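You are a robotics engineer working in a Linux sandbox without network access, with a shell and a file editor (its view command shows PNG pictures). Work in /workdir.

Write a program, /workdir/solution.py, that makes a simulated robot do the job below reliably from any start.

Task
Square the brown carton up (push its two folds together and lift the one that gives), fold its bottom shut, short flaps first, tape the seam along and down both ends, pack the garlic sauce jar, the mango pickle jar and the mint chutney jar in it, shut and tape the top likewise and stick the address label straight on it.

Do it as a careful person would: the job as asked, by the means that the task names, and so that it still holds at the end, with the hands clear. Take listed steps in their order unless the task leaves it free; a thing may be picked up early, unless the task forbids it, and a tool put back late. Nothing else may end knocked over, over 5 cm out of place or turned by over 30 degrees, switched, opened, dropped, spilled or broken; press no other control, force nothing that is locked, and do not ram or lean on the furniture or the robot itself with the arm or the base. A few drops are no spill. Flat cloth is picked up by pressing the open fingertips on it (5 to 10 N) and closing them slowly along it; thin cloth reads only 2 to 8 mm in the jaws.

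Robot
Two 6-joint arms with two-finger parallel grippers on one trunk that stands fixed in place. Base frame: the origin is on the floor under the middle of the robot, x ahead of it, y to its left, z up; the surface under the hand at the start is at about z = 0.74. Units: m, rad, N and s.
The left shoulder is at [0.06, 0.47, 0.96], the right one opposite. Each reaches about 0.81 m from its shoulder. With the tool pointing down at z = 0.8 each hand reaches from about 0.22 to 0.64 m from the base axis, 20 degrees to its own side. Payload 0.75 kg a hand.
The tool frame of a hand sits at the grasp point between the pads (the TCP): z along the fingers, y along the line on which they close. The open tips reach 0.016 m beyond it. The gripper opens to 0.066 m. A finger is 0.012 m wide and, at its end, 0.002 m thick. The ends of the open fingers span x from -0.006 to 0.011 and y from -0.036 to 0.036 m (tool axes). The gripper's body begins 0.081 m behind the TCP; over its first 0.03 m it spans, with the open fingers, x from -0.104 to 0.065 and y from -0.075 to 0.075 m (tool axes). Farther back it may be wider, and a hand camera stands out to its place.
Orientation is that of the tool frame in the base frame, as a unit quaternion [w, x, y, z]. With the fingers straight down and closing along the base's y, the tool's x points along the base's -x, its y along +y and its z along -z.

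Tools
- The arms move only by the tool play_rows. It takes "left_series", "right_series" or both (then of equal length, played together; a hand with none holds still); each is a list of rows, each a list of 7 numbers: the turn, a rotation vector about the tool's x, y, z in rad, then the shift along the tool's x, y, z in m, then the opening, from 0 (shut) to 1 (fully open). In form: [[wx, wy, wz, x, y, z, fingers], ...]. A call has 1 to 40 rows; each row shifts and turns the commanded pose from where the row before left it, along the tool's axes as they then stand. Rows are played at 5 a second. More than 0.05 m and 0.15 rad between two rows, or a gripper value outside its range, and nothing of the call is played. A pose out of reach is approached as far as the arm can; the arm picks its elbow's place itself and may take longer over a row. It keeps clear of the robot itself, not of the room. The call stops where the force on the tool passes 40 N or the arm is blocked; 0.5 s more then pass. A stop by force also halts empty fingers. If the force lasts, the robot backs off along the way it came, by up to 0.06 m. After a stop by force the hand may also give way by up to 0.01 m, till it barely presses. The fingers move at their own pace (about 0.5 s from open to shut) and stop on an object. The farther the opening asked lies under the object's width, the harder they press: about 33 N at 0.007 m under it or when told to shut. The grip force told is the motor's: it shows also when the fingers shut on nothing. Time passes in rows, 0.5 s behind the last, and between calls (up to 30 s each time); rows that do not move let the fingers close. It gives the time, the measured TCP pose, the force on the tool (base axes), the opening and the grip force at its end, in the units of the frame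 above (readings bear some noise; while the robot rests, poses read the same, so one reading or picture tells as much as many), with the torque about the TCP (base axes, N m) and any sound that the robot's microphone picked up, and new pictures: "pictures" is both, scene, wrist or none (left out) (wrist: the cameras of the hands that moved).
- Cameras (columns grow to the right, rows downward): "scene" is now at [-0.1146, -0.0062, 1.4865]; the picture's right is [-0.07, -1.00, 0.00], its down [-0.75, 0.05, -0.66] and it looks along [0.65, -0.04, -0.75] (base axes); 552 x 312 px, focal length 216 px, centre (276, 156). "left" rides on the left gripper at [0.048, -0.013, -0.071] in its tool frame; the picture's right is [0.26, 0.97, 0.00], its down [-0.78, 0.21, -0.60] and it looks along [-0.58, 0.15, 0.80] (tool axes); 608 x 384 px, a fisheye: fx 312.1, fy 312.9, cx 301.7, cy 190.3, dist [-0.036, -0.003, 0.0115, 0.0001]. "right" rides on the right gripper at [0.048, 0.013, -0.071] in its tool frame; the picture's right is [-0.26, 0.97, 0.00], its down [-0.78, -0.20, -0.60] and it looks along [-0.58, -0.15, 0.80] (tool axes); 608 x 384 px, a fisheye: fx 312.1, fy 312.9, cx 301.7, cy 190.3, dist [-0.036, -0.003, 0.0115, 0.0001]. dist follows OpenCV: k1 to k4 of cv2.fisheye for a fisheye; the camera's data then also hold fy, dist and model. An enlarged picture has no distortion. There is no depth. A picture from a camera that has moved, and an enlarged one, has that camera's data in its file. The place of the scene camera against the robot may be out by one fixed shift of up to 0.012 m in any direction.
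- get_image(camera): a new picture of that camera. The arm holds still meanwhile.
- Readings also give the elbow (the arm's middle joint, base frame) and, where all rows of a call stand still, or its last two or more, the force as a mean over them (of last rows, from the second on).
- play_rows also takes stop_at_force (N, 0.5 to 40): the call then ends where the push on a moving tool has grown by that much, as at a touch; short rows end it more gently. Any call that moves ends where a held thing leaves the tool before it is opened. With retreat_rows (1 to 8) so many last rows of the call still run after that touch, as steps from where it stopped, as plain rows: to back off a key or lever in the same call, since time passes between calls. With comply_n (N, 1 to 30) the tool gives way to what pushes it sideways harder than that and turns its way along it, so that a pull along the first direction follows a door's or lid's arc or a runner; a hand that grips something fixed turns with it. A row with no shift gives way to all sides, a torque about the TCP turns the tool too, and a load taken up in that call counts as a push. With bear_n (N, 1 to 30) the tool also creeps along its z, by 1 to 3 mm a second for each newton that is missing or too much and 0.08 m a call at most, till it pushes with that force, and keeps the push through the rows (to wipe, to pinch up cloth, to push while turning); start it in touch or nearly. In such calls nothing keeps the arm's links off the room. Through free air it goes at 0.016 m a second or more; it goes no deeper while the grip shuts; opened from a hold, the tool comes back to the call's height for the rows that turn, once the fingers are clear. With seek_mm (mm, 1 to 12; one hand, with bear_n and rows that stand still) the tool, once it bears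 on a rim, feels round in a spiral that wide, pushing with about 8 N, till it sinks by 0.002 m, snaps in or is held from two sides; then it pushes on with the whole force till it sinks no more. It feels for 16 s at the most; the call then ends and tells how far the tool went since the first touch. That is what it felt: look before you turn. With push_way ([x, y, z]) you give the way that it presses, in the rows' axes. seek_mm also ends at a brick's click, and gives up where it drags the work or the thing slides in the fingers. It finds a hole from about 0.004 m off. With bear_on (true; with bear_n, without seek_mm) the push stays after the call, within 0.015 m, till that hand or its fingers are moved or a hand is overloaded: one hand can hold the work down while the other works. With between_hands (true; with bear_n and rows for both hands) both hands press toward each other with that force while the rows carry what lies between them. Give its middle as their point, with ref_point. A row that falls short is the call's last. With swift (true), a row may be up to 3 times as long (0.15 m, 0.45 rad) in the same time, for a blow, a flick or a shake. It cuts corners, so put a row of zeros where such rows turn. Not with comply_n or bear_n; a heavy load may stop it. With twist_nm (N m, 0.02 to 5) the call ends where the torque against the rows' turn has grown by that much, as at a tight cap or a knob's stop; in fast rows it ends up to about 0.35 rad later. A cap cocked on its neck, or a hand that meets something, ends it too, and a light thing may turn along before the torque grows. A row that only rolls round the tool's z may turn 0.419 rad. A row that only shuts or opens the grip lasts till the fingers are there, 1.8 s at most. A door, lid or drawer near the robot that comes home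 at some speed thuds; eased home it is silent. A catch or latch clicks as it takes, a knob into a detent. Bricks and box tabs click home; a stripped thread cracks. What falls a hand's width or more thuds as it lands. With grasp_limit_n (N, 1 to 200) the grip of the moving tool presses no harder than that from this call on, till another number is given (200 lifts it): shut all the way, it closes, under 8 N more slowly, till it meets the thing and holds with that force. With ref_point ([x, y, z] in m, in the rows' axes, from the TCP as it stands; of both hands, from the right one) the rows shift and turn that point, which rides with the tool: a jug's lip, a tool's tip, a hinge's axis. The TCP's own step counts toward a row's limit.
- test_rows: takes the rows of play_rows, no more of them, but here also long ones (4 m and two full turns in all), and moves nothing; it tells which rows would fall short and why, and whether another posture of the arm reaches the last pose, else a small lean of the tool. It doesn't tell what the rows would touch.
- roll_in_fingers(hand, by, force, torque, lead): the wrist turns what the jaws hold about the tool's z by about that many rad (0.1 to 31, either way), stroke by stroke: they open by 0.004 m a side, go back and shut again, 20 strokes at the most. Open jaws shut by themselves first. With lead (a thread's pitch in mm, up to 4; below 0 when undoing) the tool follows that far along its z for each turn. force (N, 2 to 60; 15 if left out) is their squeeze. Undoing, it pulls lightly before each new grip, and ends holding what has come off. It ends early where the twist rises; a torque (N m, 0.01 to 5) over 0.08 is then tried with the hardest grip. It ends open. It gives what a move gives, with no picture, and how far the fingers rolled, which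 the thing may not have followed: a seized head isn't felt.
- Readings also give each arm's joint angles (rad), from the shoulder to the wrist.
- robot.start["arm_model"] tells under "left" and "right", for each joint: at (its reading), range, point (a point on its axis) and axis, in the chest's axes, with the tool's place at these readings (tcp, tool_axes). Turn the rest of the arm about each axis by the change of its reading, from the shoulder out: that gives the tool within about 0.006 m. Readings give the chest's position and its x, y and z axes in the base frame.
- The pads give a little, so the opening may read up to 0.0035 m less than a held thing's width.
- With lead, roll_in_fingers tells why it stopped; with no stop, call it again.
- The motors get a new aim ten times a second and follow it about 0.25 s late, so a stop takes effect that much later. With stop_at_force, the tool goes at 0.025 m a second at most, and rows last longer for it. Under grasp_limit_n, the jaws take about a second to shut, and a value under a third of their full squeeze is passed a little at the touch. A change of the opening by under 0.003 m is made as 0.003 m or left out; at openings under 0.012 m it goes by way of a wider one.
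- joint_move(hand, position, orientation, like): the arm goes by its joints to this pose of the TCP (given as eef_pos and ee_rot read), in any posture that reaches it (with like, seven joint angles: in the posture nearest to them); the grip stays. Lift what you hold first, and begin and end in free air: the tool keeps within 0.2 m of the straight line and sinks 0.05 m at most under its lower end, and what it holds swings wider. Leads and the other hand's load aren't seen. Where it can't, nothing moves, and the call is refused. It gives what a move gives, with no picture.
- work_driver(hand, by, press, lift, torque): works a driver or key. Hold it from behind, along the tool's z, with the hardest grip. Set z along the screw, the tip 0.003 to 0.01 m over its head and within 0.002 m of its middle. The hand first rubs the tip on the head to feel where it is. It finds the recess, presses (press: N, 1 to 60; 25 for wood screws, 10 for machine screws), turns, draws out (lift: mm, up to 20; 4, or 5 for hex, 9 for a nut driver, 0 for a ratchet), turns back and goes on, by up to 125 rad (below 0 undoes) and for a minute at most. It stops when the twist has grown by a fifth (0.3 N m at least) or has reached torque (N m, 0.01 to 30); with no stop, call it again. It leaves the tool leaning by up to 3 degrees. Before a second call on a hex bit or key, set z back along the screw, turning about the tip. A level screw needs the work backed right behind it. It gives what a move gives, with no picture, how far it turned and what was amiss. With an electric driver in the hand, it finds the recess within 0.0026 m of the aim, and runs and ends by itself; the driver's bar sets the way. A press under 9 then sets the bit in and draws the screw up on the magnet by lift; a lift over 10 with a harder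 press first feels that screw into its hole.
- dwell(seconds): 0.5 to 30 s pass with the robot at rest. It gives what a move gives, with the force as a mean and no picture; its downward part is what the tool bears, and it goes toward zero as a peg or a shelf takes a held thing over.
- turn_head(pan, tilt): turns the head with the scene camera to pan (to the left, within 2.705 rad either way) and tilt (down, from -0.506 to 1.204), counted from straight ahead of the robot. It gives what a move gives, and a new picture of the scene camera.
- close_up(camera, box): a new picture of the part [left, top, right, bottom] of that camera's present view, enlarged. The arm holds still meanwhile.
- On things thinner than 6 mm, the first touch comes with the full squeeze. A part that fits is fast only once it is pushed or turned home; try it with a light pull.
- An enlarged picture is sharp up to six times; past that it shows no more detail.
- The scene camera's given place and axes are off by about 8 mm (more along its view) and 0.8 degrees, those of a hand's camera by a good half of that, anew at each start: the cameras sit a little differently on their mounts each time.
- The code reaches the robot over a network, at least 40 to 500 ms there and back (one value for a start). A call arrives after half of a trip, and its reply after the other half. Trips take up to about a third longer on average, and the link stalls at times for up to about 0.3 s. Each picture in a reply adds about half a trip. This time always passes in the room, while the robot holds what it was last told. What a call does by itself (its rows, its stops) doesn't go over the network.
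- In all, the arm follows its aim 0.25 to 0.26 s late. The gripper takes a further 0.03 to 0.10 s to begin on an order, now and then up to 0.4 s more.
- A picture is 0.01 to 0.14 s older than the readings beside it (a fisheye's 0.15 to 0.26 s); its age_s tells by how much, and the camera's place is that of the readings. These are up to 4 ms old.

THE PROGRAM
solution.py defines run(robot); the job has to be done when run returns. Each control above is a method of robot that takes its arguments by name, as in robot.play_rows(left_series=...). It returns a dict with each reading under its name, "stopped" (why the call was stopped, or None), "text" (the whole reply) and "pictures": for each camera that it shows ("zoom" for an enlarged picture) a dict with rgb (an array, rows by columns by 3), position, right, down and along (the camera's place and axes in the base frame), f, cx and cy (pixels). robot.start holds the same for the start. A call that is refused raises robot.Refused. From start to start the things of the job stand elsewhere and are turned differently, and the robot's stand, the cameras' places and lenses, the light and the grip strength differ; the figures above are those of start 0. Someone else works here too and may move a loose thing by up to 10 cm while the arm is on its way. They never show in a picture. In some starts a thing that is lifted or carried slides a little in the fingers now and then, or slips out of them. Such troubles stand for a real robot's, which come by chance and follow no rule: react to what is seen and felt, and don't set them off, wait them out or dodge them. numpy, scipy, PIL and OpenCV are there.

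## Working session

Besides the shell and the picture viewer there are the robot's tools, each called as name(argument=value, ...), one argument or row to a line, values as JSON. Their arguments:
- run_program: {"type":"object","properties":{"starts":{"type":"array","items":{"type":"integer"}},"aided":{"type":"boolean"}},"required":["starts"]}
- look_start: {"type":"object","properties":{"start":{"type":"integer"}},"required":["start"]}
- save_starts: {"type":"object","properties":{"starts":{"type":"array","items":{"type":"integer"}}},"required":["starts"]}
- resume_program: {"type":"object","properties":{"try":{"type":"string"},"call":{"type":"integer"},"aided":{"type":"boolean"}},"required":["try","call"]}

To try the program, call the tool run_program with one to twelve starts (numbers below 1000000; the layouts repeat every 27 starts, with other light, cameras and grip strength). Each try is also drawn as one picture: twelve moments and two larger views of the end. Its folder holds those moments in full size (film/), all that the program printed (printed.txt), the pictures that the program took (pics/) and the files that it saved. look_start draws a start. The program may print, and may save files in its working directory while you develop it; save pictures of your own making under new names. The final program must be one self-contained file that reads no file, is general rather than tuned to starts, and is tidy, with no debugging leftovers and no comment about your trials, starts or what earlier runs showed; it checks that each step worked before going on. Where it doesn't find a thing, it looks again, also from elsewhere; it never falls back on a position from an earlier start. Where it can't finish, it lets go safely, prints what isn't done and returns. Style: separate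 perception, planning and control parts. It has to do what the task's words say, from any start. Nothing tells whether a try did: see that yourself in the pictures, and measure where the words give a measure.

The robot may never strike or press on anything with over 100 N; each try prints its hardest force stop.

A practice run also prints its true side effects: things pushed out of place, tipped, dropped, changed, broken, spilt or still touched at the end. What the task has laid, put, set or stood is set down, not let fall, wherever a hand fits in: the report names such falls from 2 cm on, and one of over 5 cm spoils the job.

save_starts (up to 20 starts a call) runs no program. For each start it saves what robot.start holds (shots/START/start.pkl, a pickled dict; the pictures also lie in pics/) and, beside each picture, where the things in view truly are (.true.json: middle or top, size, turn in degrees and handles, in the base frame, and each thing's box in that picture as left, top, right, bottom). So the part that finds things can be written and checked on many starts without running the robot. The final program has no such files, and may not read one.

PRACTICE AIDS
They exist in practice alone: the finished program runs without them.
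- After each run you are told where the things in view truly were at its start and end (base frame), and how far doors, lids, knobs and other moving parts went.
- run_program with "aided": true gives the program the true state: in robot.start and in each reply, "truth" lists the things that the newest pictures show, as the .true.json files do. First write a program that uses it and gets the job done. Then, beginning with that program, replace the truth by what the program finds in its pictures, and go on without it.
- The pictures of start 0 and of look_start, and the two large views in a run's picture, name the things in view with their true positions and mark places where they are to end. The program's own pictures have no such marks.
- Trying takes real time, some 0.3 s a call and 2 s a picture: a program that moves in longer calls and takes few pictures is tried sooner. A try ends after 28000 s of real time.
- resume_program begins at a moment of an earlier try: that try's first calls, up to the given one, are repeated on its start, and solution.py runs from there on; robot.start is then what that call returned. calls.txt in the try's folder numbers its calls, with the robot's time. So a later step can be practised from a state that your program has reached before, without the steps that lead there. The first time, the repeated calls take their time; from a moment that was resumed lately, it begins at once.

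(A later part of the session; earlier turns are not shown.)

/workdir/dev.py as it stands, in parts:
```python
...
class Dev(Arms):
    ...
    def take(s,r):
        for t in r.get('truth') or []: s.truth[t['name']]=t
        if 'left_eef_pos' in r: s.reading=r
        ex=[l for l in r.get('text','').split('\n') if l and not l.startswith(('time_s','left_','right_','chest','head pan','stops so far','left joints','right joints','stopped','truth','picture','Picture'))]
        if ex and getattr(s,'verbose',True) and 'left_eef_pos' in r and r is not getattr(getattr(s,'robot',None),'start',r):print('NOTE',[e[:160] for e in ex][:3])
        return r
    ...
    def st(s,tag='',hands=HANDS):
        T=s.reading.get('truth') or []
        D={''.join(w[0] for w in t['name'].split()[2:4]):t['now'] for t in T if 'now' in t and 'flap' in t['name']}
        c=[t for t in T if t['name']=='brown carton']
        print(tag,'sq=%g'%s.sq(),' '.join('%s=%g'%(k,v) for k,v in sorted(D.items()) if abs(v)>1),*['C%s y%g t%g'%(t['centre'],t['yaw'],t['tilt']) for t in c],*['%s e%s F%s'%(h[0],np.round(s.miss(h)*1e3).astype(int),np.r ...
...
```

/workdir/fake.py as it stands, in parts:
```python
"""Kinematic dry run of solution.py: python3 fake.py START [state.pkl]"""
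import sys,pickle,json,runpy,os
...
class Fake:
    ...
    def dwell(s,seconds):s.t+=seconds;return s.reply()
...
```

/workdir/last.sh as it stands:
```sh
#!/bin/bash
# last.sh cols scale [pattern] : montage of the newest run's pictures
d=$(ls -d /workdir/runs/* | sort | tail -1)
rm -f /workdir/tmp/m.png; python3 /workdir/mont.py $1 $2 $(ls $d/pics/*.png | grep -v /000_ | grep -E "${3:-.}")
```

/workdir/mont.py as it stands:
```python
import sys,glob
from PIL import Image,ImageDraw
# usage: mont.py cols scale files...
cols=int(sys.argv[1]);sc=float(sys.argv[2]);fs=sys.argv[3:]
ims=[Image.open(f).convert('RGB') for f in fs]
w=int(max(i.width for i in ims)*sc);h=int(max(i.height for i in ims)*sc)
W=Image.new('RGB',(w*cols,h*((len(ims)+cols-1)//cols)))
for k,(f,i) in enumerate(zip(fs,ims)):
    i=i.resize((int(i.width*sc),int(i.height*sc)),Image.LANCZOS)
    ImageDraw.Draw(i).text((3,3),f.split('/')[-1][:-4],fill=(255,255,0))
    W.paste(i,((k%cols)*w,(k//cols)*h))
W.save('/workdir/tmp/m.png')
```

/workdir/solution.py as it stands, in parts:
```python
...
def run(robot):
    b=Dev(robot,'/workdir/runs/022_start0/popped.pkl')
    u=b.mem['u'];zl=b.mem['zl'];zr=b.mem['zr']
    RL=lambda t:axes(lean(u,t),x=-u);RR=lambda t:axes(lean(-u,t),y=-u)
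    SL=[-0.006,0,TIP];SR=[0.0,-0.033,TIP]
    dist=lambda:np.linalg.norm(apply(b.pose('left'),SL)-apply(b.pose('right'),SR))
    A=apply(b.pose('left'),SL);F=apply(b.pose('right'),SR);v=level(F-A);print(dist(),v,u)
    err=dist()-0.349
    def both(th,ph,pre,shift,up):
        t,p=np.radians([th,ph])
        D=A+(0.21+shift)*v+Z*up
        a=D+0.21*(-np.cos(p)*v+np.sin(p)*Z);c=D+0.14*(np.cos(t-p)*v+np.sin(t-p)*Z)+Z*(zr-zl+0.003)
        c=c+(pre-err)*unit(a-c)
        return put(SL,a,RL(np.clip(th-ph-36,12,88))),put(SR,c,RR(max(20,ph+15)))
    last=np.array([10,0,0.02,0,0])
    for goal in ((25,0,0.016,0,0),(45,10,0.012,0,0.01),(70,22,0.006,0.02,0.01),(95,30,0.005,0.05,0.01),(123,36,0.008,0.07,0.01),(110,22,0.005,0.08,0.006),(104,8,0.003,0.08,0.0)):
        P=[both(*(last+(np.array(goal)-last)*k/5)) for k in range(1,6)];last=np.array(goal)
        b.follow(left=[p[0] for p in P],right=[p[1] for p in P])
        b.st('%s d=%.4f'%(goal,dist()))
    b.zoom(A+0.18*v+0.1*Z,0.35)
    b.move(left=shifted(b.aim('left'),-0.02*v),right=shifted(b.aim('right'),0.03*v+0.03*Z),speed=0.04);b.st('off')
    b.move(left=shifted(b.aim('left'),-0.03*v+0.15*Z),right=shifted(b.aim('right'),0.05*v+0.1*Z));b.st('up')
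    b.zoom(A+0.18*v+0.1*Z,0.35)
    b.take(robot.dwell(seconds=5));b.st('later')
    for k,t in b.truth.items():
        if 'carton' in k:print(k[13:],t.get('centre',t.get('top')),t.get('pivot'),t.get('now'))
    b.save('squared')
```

resume_program(
  try="022_start0",
  call=22,
  aided=true,
)

```text
start 0: the program ran to its end; ended at 44 s after 12 calls; force stops 0; side effects: none; picture: runs/034_start0/film.png
truly, at the start (base frame, m): brown carton middle [0.442, -0.068, 0.742], turned -69.0 degrees; garlic sauce jar middle [0.42, 0.348, 0.782], turned -90.0 degrees; brown carton inside top [0.401, -0.085, 0.813], turned -69.0 degrees; mango pickle jar middle [0.42, 0.268, 0.782], turned -90.0 degrees; mint chutney jar middle [0.42, 0.188, 0.782], turned -90.0 degrees; address label middle [0.56, 0.224, 0.815], turned -101.0 degrees; brown carton left bottom flap middle [0.353, -0.066, 0.748], turned to 0.0 degrees (shut 90.0, open 0.0); brown carton front bottom flap middle [0.362, -0.1, 0.742], turned to 0.0 degrees (shut 90.0, open 0.0); brown carton left wall middle [0.429, -0.036, 0.748], turned to 2.0 degrees (shut 90.0, open 0.0); brown carton left top flap middle [0.506, -0.006, 0.748], turned to 0.0 degrees (shut 90.0, open 0.0); brown carton front top flap middle [0.523, -0.037, 0.742], turned to 0.0 degrees (shut 90.0, open 0.0); brown carton back bottom flap middle [0.413, -0.23, 0.751], turned to 0.0 degrees (shut 90.0, open 0.0); brown carton back wall middle [0.493, -0.199, 0.751], turned to 178.0 degrees (shut 90.0, open 0.0); preserves board middle [0.42, 0.268, 0.744], turned -90.0 degrees; brown carton back top flap middle [0.574, -0.167, 0.751], turned to 0.0 degrees (shut 90.0, open 0.0); label feeder middle [0.592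, 0.217, 0.777], turned -101.0 degrees
truly, at the end (base frame, m): brown carton middle [0.484, -0.146, 0.742], turned -68.0 degrees; garlic sauce jar middle [0.42, 0.348, 0.782], turned -90.0 degrees; brown carton inside top [0.442, -0.163, 0.813], turned -68.0 degrees; mango pickle jar middle [0.42, 0.268, 0.782], turned -90.0 degrees; mint chutney jar middle [0.42, 0.188, 0.782], turned -90.0 degrees; address label middle [0.56, 0.224, 0.815], turned -101.0 degrees; brown carton left wall middle [0.456, -0.076, 0.807], turned to 63.7 degrees (shut 90.0, open 0.0); brown carton left top flap middle [0.532, -0.045, 0.807], turned to 0.0 degrees (shut 90.0, open 0.0); brown carton left bottom flap middle [0.379, -0.106, 0.807], turned to 0.0 degrees (shut 90.0, open 0.0); brown carton back wall middle [0.507, -0.204, 0.871], turned to 116.3 degrees (shut 90.0, open 0.0); brown carton back bottom flap middle [0.426, -0.236, 0.871], turned to 0.0 degrees (shut 90.0, open 0.0); brown carton back top flap middle [0.587, -0.172, 0.871], turned to 0.0 degrees (shut 90.0, open 0.0); brown carton right wall middle [0.535, -0.274, 0.806], turned to 63.7 degrees (shut 90.0, open 0.0); brown carton right bottom flap middle [0.458, -0.304, 0.805], turned to -0.0 degrees (shut 90.0, open 0.0); brown carton right top flap middle [0.611, -0.243, 0.805], turned to -0.0 degrees (shut 90.0, open 0.0); brown carton front top flap middle [0.564, -0.114, 0.742], turned to 0.1 degrees (shut 90.0, open 0.0)
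truly, parts that move: brown carton left bottom flap turns from 90 (shut) to 0 (open) degrees: 0 at the start, 0 to 0 on the way, 0 at the end; brown carton front bottom flap turns from 90 (shut) to 0 (open) degrees: 0 at the start, 0 to 0.8 on the way, 0.8 at the end; brown carton left wall turns from 90 (shut) to 0 (open) degrees: 2 at the start, 2 to 123.3 on the way, 63.7 at the end; brown carton left top flap turns from 90 (shut) to 0 (open) degrees: 0 at the start, 0 to 0 on the way, 0 at the end; brown carton front top flap turns from 90 (shut) to 0 (open) degrees: 0 at the start, 0 to 0.1 on the way, 0.1 at the end; brown carton back bottom flap turns from 90 (shut) to 0 (open) degrees: 0 at the start, 0 to 0 on the way, 0 at the end; brown carton back wall turns from 90 (shut) to 0 (open) degrees: 178 at the start, 56.7 to 178 on the way, 116.3 at the end; brown carton back top flap turns from 90 (shut) to 0 (open) degrees: 0 at the start, 0 to 0 on the way, 0 at the end
0.34271932451512216 [ 0.3335 -0.9428  0.    ] [ 0.3584 -0.9336  0.    ]
(25, 0, 0.016, 0, 0) d=0.3432 sq=9.1  C[0.457, -0.068, 0.752] y-71 t6 l e[3 4 0] F[ 12 -12  -4] r e[  9 -19   1] F[ -1 -10  -8]
(45, 10, 0.012, 0, 0.01) d=0.3434 sq=9.1  C[0.455, -0.062, 0.785] y-71 t6 l e[  1  13 -13] F[ -5  11 -11] r e[ 10 -20   1] F[ 0 -8 -7]
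(70, 22, 0.006, 0.02, 0.01) d=0.2895 sq=66.7  C[0.466, -0.096, 0.79] y-71 t20 l e[ 2  5 -3] F[-17  23  -1] r e[ 4 -7 -1] F[-18  -5   1]
(95, 30, 0.005, 0.05, 0.01) d=0.2431 sq=91.9  C[0.48, -0.131, 0.804] y-70 t27 l e[ 2  6 -2] F[ 11 -12  -4] r e[ 3 -7 -1] F[-20  -4  -1]
(123, 36, 0.008, 0.07, 0.01) d=0.1720 sq=123.3  C[0.489, -0.16, 0.813] y-69 t32 l e[ 1  3 -3] F[ 10 -10  -3] r e[ 2 -5  0] F[20  1 -1]
(110, 22, 0.005, 0.08, 0.006) d=0.2006 sq=111.8  C[0.488, -0.158, 0.786] y-69 t21 l e[1 1 0] F[ 2 -3  3] r e[ 1 -3  0] F[ 8  1 -5]
(104, 8, 0.003, 0.08, 0.0) d=0.2172 sq=105.2  C[0.482, -0.152, 0.755] y-70 t7 l e[1 1 0] F[ 3 -4  4] r e[ 3 -3  3] F[-3 -2 -7]
off sq=64.1  C[0.484, -0.146, 0.742] y-68 t0 l e[ 1 -1  2] F[ 10 -12 -10] r e[ 2 -3  0] F[-3  0 -8]
up sq=63.7  C[0.484, -0.146, 0.742] y-68 t0 l e[2 1 4] F[ 10 -10  -6] r e[ 0 -2 -1] F[-24  -5  -8]
later sq=63.7  C[0.484, -0.146, 0.742] y-68 t0 l e[2 2 4] F[ 7 -7 -6] r e[ 1 -2  0] F[-15  -2  -5]
 [0.484, -0.146, 0.742] None None
inside [0.442, -0.163, 0.813] None None
left bottom flap [0.379, -0.106, 0.807] [0.412, -0.093, 0.807] 0.0
front bottom flap [0.404, -0.178, 0.742] [0.437, -0.165, 0.742] 0.8
left wall [0.456, -0.076, 0.807] [0.468, -0.106, 0.869] 63.7
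left top flap [0.532, -0.045, 0.807] [0.499, -0.058, 0.807] 0.0
front top flap [0.564, -0.114, 0.742] [0.531, -0.127, 0.742] 0.1
back bottom flap [0.426, -0.236, 0.871] [0.46, -0.222, 0.871] 0.0
back wall [0.507, -0.204, 0.871] [0.546, -0.301, 0.869] 116.3
back top flap [0.587, -0.172, 0.871] [0.554, -0.185, 0.871] 0.0
right bottom flap [0.458, -0.304, 0.805] [0.491, -0.291, 0.805] -0.0
right wall [0.535, -0.274, 0.806] [0.523, -0.244, 0.743] 63.7
saved squared t 44.4
```

```bash
cd /workdir && ./last.sh 2 1.1 zoom; tail -2 $(ls -d runs/* | tail -1)/calls.txt
```

```text
33 38.6 s close_up
34 44.4 s dwell
```

View /workdir/tmp/m.png

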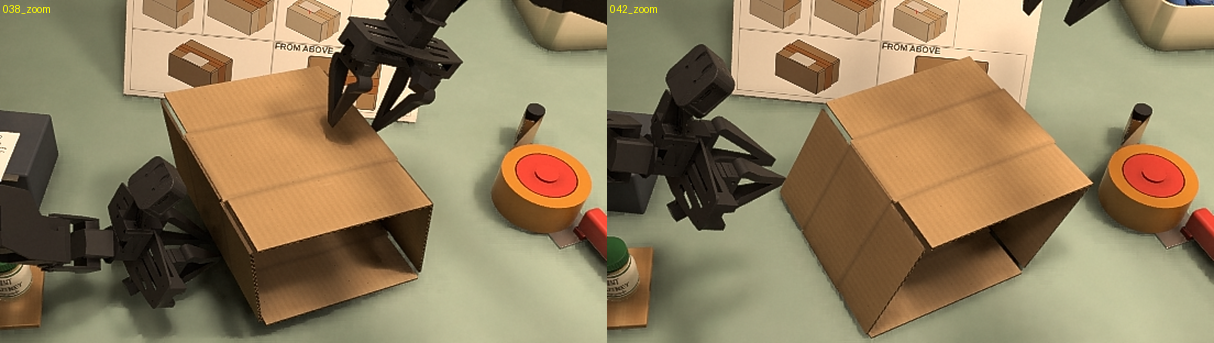

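```bash
cd /workdir && for r in 023 024; do echo $r; grep -v "^truly" runs/${r}_start0/printed.txt | cut -c1-130 | head -24; done; sed -n '22,40p' runs/024_start0/calls.txt | tr '\n' ';'
```

```text
023
0.34323983487242116 [ 0.3333 -0.9428  0.    ] [ 0.3584 -0.9336  0.    ]
(25, 0, 0.008) d=0.3437 sq=7  C[0.456, -0.069, 0.754] y-71 t7 l e[4 4 0] F[ 11 -10  -5] r e[  6 -12   0] F[-1 -4 -8]
(45, 10, 0.006) d=0.3432 sq=6.9  C[0.455, -0.064, 0.788] y-71 t6 l e[  1  11 -11] F[ -5  11 -11] r e[  8 -16   1] F[ 0 -7 -8]
(70, 22, 0.005) d=0.2920 sq=65.1  C[0.461, -0.079, 0.793] y-70 t18 l e[ 3  4 -2] F[ 14 -15  -5] r e[ 6 -8  5] F[-14  -6  -1]
(95, 30, 0.005) d=0.2398 sq=93.3  C[0.466, -0.086, 0.805] y-67 t27 l e[ 1  3 -2] F[ 12 -13  -5] r e[ 5 -5  3] F[12  2 -6]
(125, 38, 0.005) d=0.1688 sq=124.4  C[0.467, -0.096, 0.818] y-68 t35 l e[1 2 0] F[ 1 -2  4] r e[ 4 -4  0] F[ 5 -2  5]
(110, 35, 0) d=0.2050 sq=109.2  C[0.467, -0.094, 0.815] y-66 t33 l e[-1 -1  2] F[-8  9 -1] r e[ 2 -3  0] F[-17  -4  -3]
(95, 30, 0) d=0.2421 sq=92.3  C[0.465, -0.087, 0.805] y-66 t27 l e[-1  0 -2] F[-11  12   1] r e[ 4 -4  0] F[-2  0 -8]
(80, 25, 0) d=0.2703 sq=60.3  C[0.472, -0.112, 0.742] y-62 t0 l e[-1  0 -1] F[-12  15   0] r e[ 4 -2  3] F[4 0 2]
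(65, 10, 0) d=0.2923 sq=60.3  C[0.472, -0.112, 0.742] y-62 t0 l e[0 0 2] F[ 2 -4  5] r e[3 0 3] F[ 5  0 -5]
024
0.34271932451512216 [ 0.3335 -0.9428  0.    ] [ 0.3584 -0.9336  0.    ]
(25, 0, 0.016) d=0.3432 sq=9.1  C[0.457, -0.068, 0.752] y-71 t6 l e[4 4 0] F[ 12 -12  -4] r e[  9 -18   1] F[  0 -10  -8]
(45, 10, 0.012) d=0.3434 sq=9.1  C[0.455, -0.062, 0.785] y-71 t6 l e[  1  13 -13] F[ -4  10 -11] r e[ 10 -20   1] F[-1 -8 -7]
(70, 22, 0.006) d=0.2894 sq=66.6  C[0.461, -0.077, 0.795] y-70 t19 l e[ 3  4 -2] F[ 14 -15  -4] r e[ 6 -7  5] F[-11  -4   0]
(95, 30, 0.005) d=0.2412 sq=92.5  C[0.463, -0.085, 0.806] y-69 t27 l e[ 1  4 -2] F[ 13 -13  -5] r e[ 5 -6  2] F[ 6 -1 -7]
(125, 38, 0.005) d=0.1698 sq=124.1  C[0.467, -0.096, 0.819] y-68 t35 l e[ 2  3 -1] F[ 1 -2  3] r e[ 4 -5  0] F[ 6 -1  5]
(140, 40, 0.005) d=0.1440 sq=135  C[0.47, -0.098, 0.819] y-69 t36 l e[ 4  5 -4] F[0 1 4] r e[  9 -12  -1] F[ 6 -6  5]
(155, 42, 0.005) d=0.1449 sq=135.1  C[0.477, -0.092, 0.811] y-68 t38 l e[  9  14 -14] F[-16  29   6] r e[ 27 -36  -4] F[  7 -22   
(140, 40, 0) d=0.1438 sq=135  C[0.467, -0.1, 0.82] y-69 t35 l e[ 2  4 -4] F[ -4   8 -10] r e[ 5 -9 -1] F[-3 -4 -7]
(125, 38, 0) d=0.1703 sq=123.9  C[0.466, -0.098, 0.819] y-68 t35 l e[-1  0  0] F[-1  3 -8] r e[ 2 -2  0] F[-2 -1 -8]
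(110, 35, 0) d=0.2056 sq=109.1  C[0.468, -0.093, 0.816] y-66 t32 l e[1 1 2] F[-7  8 -3] r e[ 3 -2  3] F[-9 -1 -5]
(100, 30, 0) d=0.2261 sq=79  C[0.479, -0.12, 0.742] y-63 t0 l e[ 0 -1  2] F[-8  8  2] r e[ 3 -1  2] F[ 8  2 -4]
(90, 25, 0) d=0.2478 sq=79  C[0.479, -0.12, 0.742] y-63 t0 l e[-1  0  0] F[-11  12   2] r e[ 3 -1  2] F[-1 -1 -6]
(70, 20, 0) d=0.2877 sq=58.3  C[0.471, -0.104, 0.742] y-65 t0 l e[-1  0  0] F[-12  14   0] r e[ 4 -3  3] F[5 0 8]
later sq=56.2  C[0.47, -0.101, 0.742] y-65 t0 l e[-1 -1  0] F[-6  7  1] r e[ 3 -4  0] F[ 0 -1  6]
22 22.9 s get_image;23 24.6 s play_rows;24 26.3 s play_rows;25 28.0 s play_rows;26 28.1 s close_up;27 29.9 s play_rows;28 31.6 s play_rows;29 33.2 s play_rows;30 35.0 s play_rows;31 35.1 s close_up;32 36.9 s play_rows;33 38.6 s play_rows;34 40.3 s play_rows;35 42.0 s play_rows;36 42.1 s close_up;37 43.9 s play_rows;38 45.6 s play_rows;39 45.7 s close_up;40 56.5 s dwell;
```

```bash
cd /workdir && python3 - <<'E'
s=open('solution.py').read()
s=s.replace("(123,36,0.008,0.07,0.01),(110,22,0.005,0.08,0.006),(104,8,0.003,0.08,0.0)):","(123,36,0.008,0.07,0.01),(137,38,0.008,0.07,0.01),(125,30,0.008,0.07,0.01),(110,15,0.005,0.08,0.002),(104,6,0.003,0.08,0.0),(98,4,0.003,0.08,0.0),(92,4,0.003,0.08,0.0),(86,3,0.003,0.08,0.0),(80,3,0.003,0.08,0.0),(74,3,0.003,0.08,0.0),(68,3,0.003,0.08,0.0)):")
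s=s.replace("        b.st('%s d=%.4f'%(goal,dist()))\n","        b.st('%s d=%.4f'%(goal,dist()))\n        if goal[0]==137:b.take(robot.dwell(seconds=15))\n")
open('solution.py','w').write(s)
E
python3 fake.py 0 /workdir/runs/022_start0/popped.pkl | tail -1
```

```text
dry run ok: t=49 calls=20
```

resume_program(
  try="022_start0",
  call=22,
  aided=true,
)

```text
start 0: the program ran to its end; ended at 74 s after 21 calls; force stops 0; side effects: none; picture: runs/035_start0/film.png
truly, at the start (base frame, m): brown carton middle [0.442, -0.068, 0.742], turned -69.0 degrees; garlic sauce jar middle [0.42, 0.348, 0.782], turned -90.0 degrees; brown carton inside top [0.401, -0.085, 0.813], turned -69.0 degrees; mango pickle jar middle [0.42, 0.268, 0.782], turned -90.0 degrees; mint chutney jar middle [0.42, 0.188, 0.782], turned -90.0 degrees; address label middle [0.56, 0.224, 0.815], turned -101.0 degrees; brown carton left bottom flap middle [0.353, -0.066, 0.748], turned to 0.0 degrees (shut 90.0, open 0.0); brown carton front bottom flap middle [0.362, -0.1, 0.742], turned to 0.0 degrees (shut 90.0, open 0.0); brown carton left wall middle [0.429, -0.036, 0.748], turned to 2.0 degrees (shut 90.0, open 0.0); brown carton left top flap middle [0.506, -0.006, 0.748], turned to 0.0 degrees (shut 90.0, open 0.0); brown carton front top flap middle [0.523, -0.037, 0.742], turned to 0.0 degrees (shut 90.0, open 0.0); brown carton back bottom flap middle [0.413, -0.23, 0.751], turned to 0.0 degrees (shut 90.0, open 0.0); brown carton back wall middle [0.493, -0.199, 0.751], turned to 178.0 degrees (shut 90.0, open 0.0); preserves board middle [0.42, 0.268, 0.744], turned -90.0 degrees; brown carton back top flap middle [0.574, -0.167, 0.751], turned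 to 0.0 degrees (shut 90.0, open 0.0); label feeder middle [0.592, 0.217, 0.777], turned -101.0 degrees
truly, at the end (base frame, m): brown carton middle [0.484, -0.154, 0.742], turned -71.0 degrees; garlic sauce jar middle [0.42, 0.348, 0.782], turned -90.0 degrees; brown carton inside top [0.442, -0.169, 0.813], turned -71.0 degrees; mango pickle jar middle [0.42, 0.268, 0.782], turned -90.0 degrees; mint chutney jar middle [0.42, 0.188, 0.782], turned -90.0 degrees; address label middle [0.56, 0.224, 0.815], turned -101.0 degrees; brown carton left wall middle [0.45, -0.057, 0.814], turned to 86.3 degrees (shut 90.0, open 0.0); brown carton left bottom flap middle [0.372, -0.085, 0.814], turned to 0.0 degrees (shut 90.0, open 0.0); brown carton left top flap middle [0.528, -0.03, 0.814], turned to 0.0 degrees (shut 90.0, open 0.0); brown carton back wall middle [0.487, -0.162, 0.885], turned to 93.7 degrees (shut 90.0, open 0.0); brown carton back bottom flap middle [0.406, -0.191, 0.885], turned to 0.0 degrees (shut 90.0, open 0.0); brown carton back top flap middle [0.569, -0.133, 0.885], turned to 0.0 degrees (shut 90.0, open 0.0); brown carton right wall middle [0.521, -0.259, 0.813], turned to 86.3 degrees (shut 90.0, open 0.0); brown carton right bottom flap middle [0.444, -0.286, 0.813], turned to -0.0 degrees (shut 90.0, open 0.0); brown carton right top flap middle [0.599, -0.231, 0.813], turned to -0.0 degrees (shut 90.0, open 0.0); brown carton front bottom flap middle [0.403, -0.182, 0.742], turned to 0.6 degrees (shut 90.0, open 0.0)
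truly, parts that move: brown carton left bottom flap turns from 90 (shut) to 0 (open) degrees: 0 at the start, 0 to 0 on the way, 0 at the end; brown carton front bottom flap turns from 90 (shut) to 0 (open) degrees: 0 at the start, 0 to 0.6 on the way, 0.6 at the end; brown carton left wall turns from 90 (shut) to 0 (open) degrees: 2 at the start, 2 to 135 on the way, 86.3 at the end; brown carton left top flap turns from 90 (shut) to 0 (open) degrees: 0 at the start, 0 to 0 on the way, 0 at the end; brown carton front top flap turns from 90 (shut) to 0 (open) degrees: 0 at the start, 0 to 0.1 on the way, 0.1 at the end; brown carton back bottom flap turns from 90 (shut) to 0 (open) degrees: 0 at the start, 0 to 0 on the way, 0 at the end; brown carton back wall turns from 90 (shut) to 0 (open) degrees: 178 at the start, 45 to 178 on the way, 93.7 at the end; brown carton back top flap turns from 90 (shut) to 0 (open) degrees: 0 at the start, 0 to 0 on the way, 0 at the end
 -4  -1]
(123, 36, 0.008, 0.07, 0.01) d=0.1721 sq=123.2  C[0.49, -0.16, 0.813] y-69 t32 l e[ 2  4 -4] F[ 11 -11  -3] r e[ 2 -5  0] F[19  2 -1]
(137, 38, 0.008, 0.07, 0.01) d=0.1434 sq=135  C[0.491, -0.163, 0.818] y-69 t34 l e[ 2  3 -3] F[ 0 -1  4] r e[ 6 -9  0] F[19 -1 -1]
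(125, 30, 0.008, 0.07, 0.01) d=0.1640 sq=126.8  C[0.489, -0.153, 0.805] y-68 t27 l e[ 2  3 -2] F[ 9 -9 -7] r e[ 2 -3  0] F[-2 -3 -7]
(110, 15, 0.005, 0.08, 0.002) d=0.2012 sq=107.6  C[0.484, -0.151, 0.77] y-70 t16 l e[1 2 1] F[ 0 -1  4] r e[ 3 -1  6] F[-2 -2 -3]
(104, 6, 0.003, 0.08, 0.0) d=0.2165 sq=101.2  C[0.483, -0.151, 0.753] y-70 t6 l e[1 1 2] F[ 2 -4  4] r e[3 1 9] F[-4 -3 -2]
(98, 4, 0.003, 0.08, 0.0) d=0.2306 sq=94.8  C[0.483, -0.151, 0.749] y-70 t4 l e[0 1 1] F[-7  8  0] r e[4 0 9] F[7 3 0]
(92, 4, 0.003, 0.08, 0.0) d=0.2446 sq=86.3  C[0.484, -0.154, 0.742] y-71 t0 l e[-1  1  1] F[-1  2 -6] r e[ 2 -3  8] F[ 6  3 -2]
(86, 3, 0.003, 0.08, 0.0) d=0.2539 sq=86.3  C[0.484, -0.154, 0.742] y-71 t0 l e[-1 -1  4] F[-4  6  2] r e[ 2 -3  9] F[3 2 0]
(80, 3, 0.003, 0.08, 0.0) d=0.2649 sq=86.3  C[0.484, -0.154, 0.742] y-71 t0 l e[-1  0  0] F[-11  12   6] r e[ 1 -3  3] F[-2  0  3]
(74, 3, 0.003, 0.08, 0.0) d=0.2741 sq=86.3  C[0.484, -0.154, 0.742] y-71 t0 l e[-1  0  1] F[-13  16   4] r e[ 1 -2 -1] F[-2  0  2]
(68, 3, 0.003, 0.08, 0.0) d=0.2830 sq=86.3  C[0.484, -0.154, 0.742] y-71 t0 l e[-1 -1  0] F[-14  18   4] r e[ 0 -3 -2] F[-13  -2   0]
off sq=86.3  C[0.484, -0.154, 0.742] y-71 t0 l e[ 0 -1  2] F[ 13 -17  -7] r e[ 0 -2  0] F[-2  0 -9]
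up sq=86.3  C[0.484, -0.154, 0.742] y-71 t0 l e[0 1 1] F[ 0  1 -6] r e[ 0 -2 -2] F[-24  -2  -9]
later sq=86.3  C[0.484, -0.154, 0.742] y-71 t0 l e[0 1 5] F[ 7 -8 -3] r e[ 1 -2  0] F[-16  -3  -6]
 [0.484, -0.154, 0.742] None None
inside [0.442, -0.169, 0.813] None None
left bottom flap [0.372, -0.085, 0.814] [0.406, -0.073, 0.814] 0.0
front bottom flap [0.403, -0.182, 0.742] [0.437, -0.171, 0.742] 0.6
left wall [0.45, -0.057, 0.814] [0.452, -0.063, 0.883] 86.3
left top flap [0.528, -0.03, 0.814] [0.494, -0.042, 0.814] 0.0
front top flap [0.566, -0.125, 0.742] [0.532, -0.137, 0.742] 0.1
back bottom flap [0.406, -0.191, 0.885] [0.439, -0.179, 0.885] 0.0
back wall [0.487, -0.162, 0.885] [0.522, -0.261, 0.883] 93.7
back top flap [0.569, -0.133, 0.885] [0.535, -0.145, 0.885] 0.0
right bottom flap [0.444, -0.286, 0.813] [0.477, -0.274, 0.813] -0.0
t [0.802, -0.165, 0.873] None None
right wall [0.521, -0.259, 0.813] [0.519, -0.253, 0.743] 86.3
saved squared t 73.9
```

```bash
cd /workdir
grep -h -A0 "leaflet" shots/0/pics/*.true.json | python3 -c "
import sys,json
for l in sys.stdin:
    for t in json.loads(l)['things']:
        if 'leaf' in t['name']:print(t)
"; python3 - <<'E'
import json,glob,collections,pickle
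N=collections.Counter()
for f in glob.glob('/workdir/shots/*/pics/000_*.true.json'):
    for t in json.load(open(f))['things']:
        N[t['name']]+=1
        if 'leaf' in t['name'] and N[t['name']]<3:print(t)
print({k:v for k,v in N.items() if 'carton ' not in k or 'leaf' in k})
import sys;sys.path.insert(0,'/workdir');import dev
d=pickle.load(open('/workdir/runs/035_start0/squared.pkl','rb'));print([k for k in d['truth'] if 'brown' not in k]);print(d['truth'].get('carton leaflet'))
E
tail -1 runs/035_start0/calls.txt
```

```text
{'brown carton': 78, 'garlic sauce jar': 81, 'mango pickle jar': 81, 'mint chutney jar': 81, 'address label': 81, 'label feeder': 75, 'preserves board': 81, 'red napkin': 27}
['garlic sauce jar', 'mango pickle jar', 'mint chutney jar', 'address label', 'preserves board', 'label feeder', 'red tape gun', 'carton leaflet']
{'name': 'carton leaflet', 'centre': [0.802, -0.165, 0.873], 'size': [0.42, 0.193, 0.265], 'yaw': -102.0, 'tilt': 0, 'foot_top_z': [0.74, 1.005]}
43 73.9 s dwell
```

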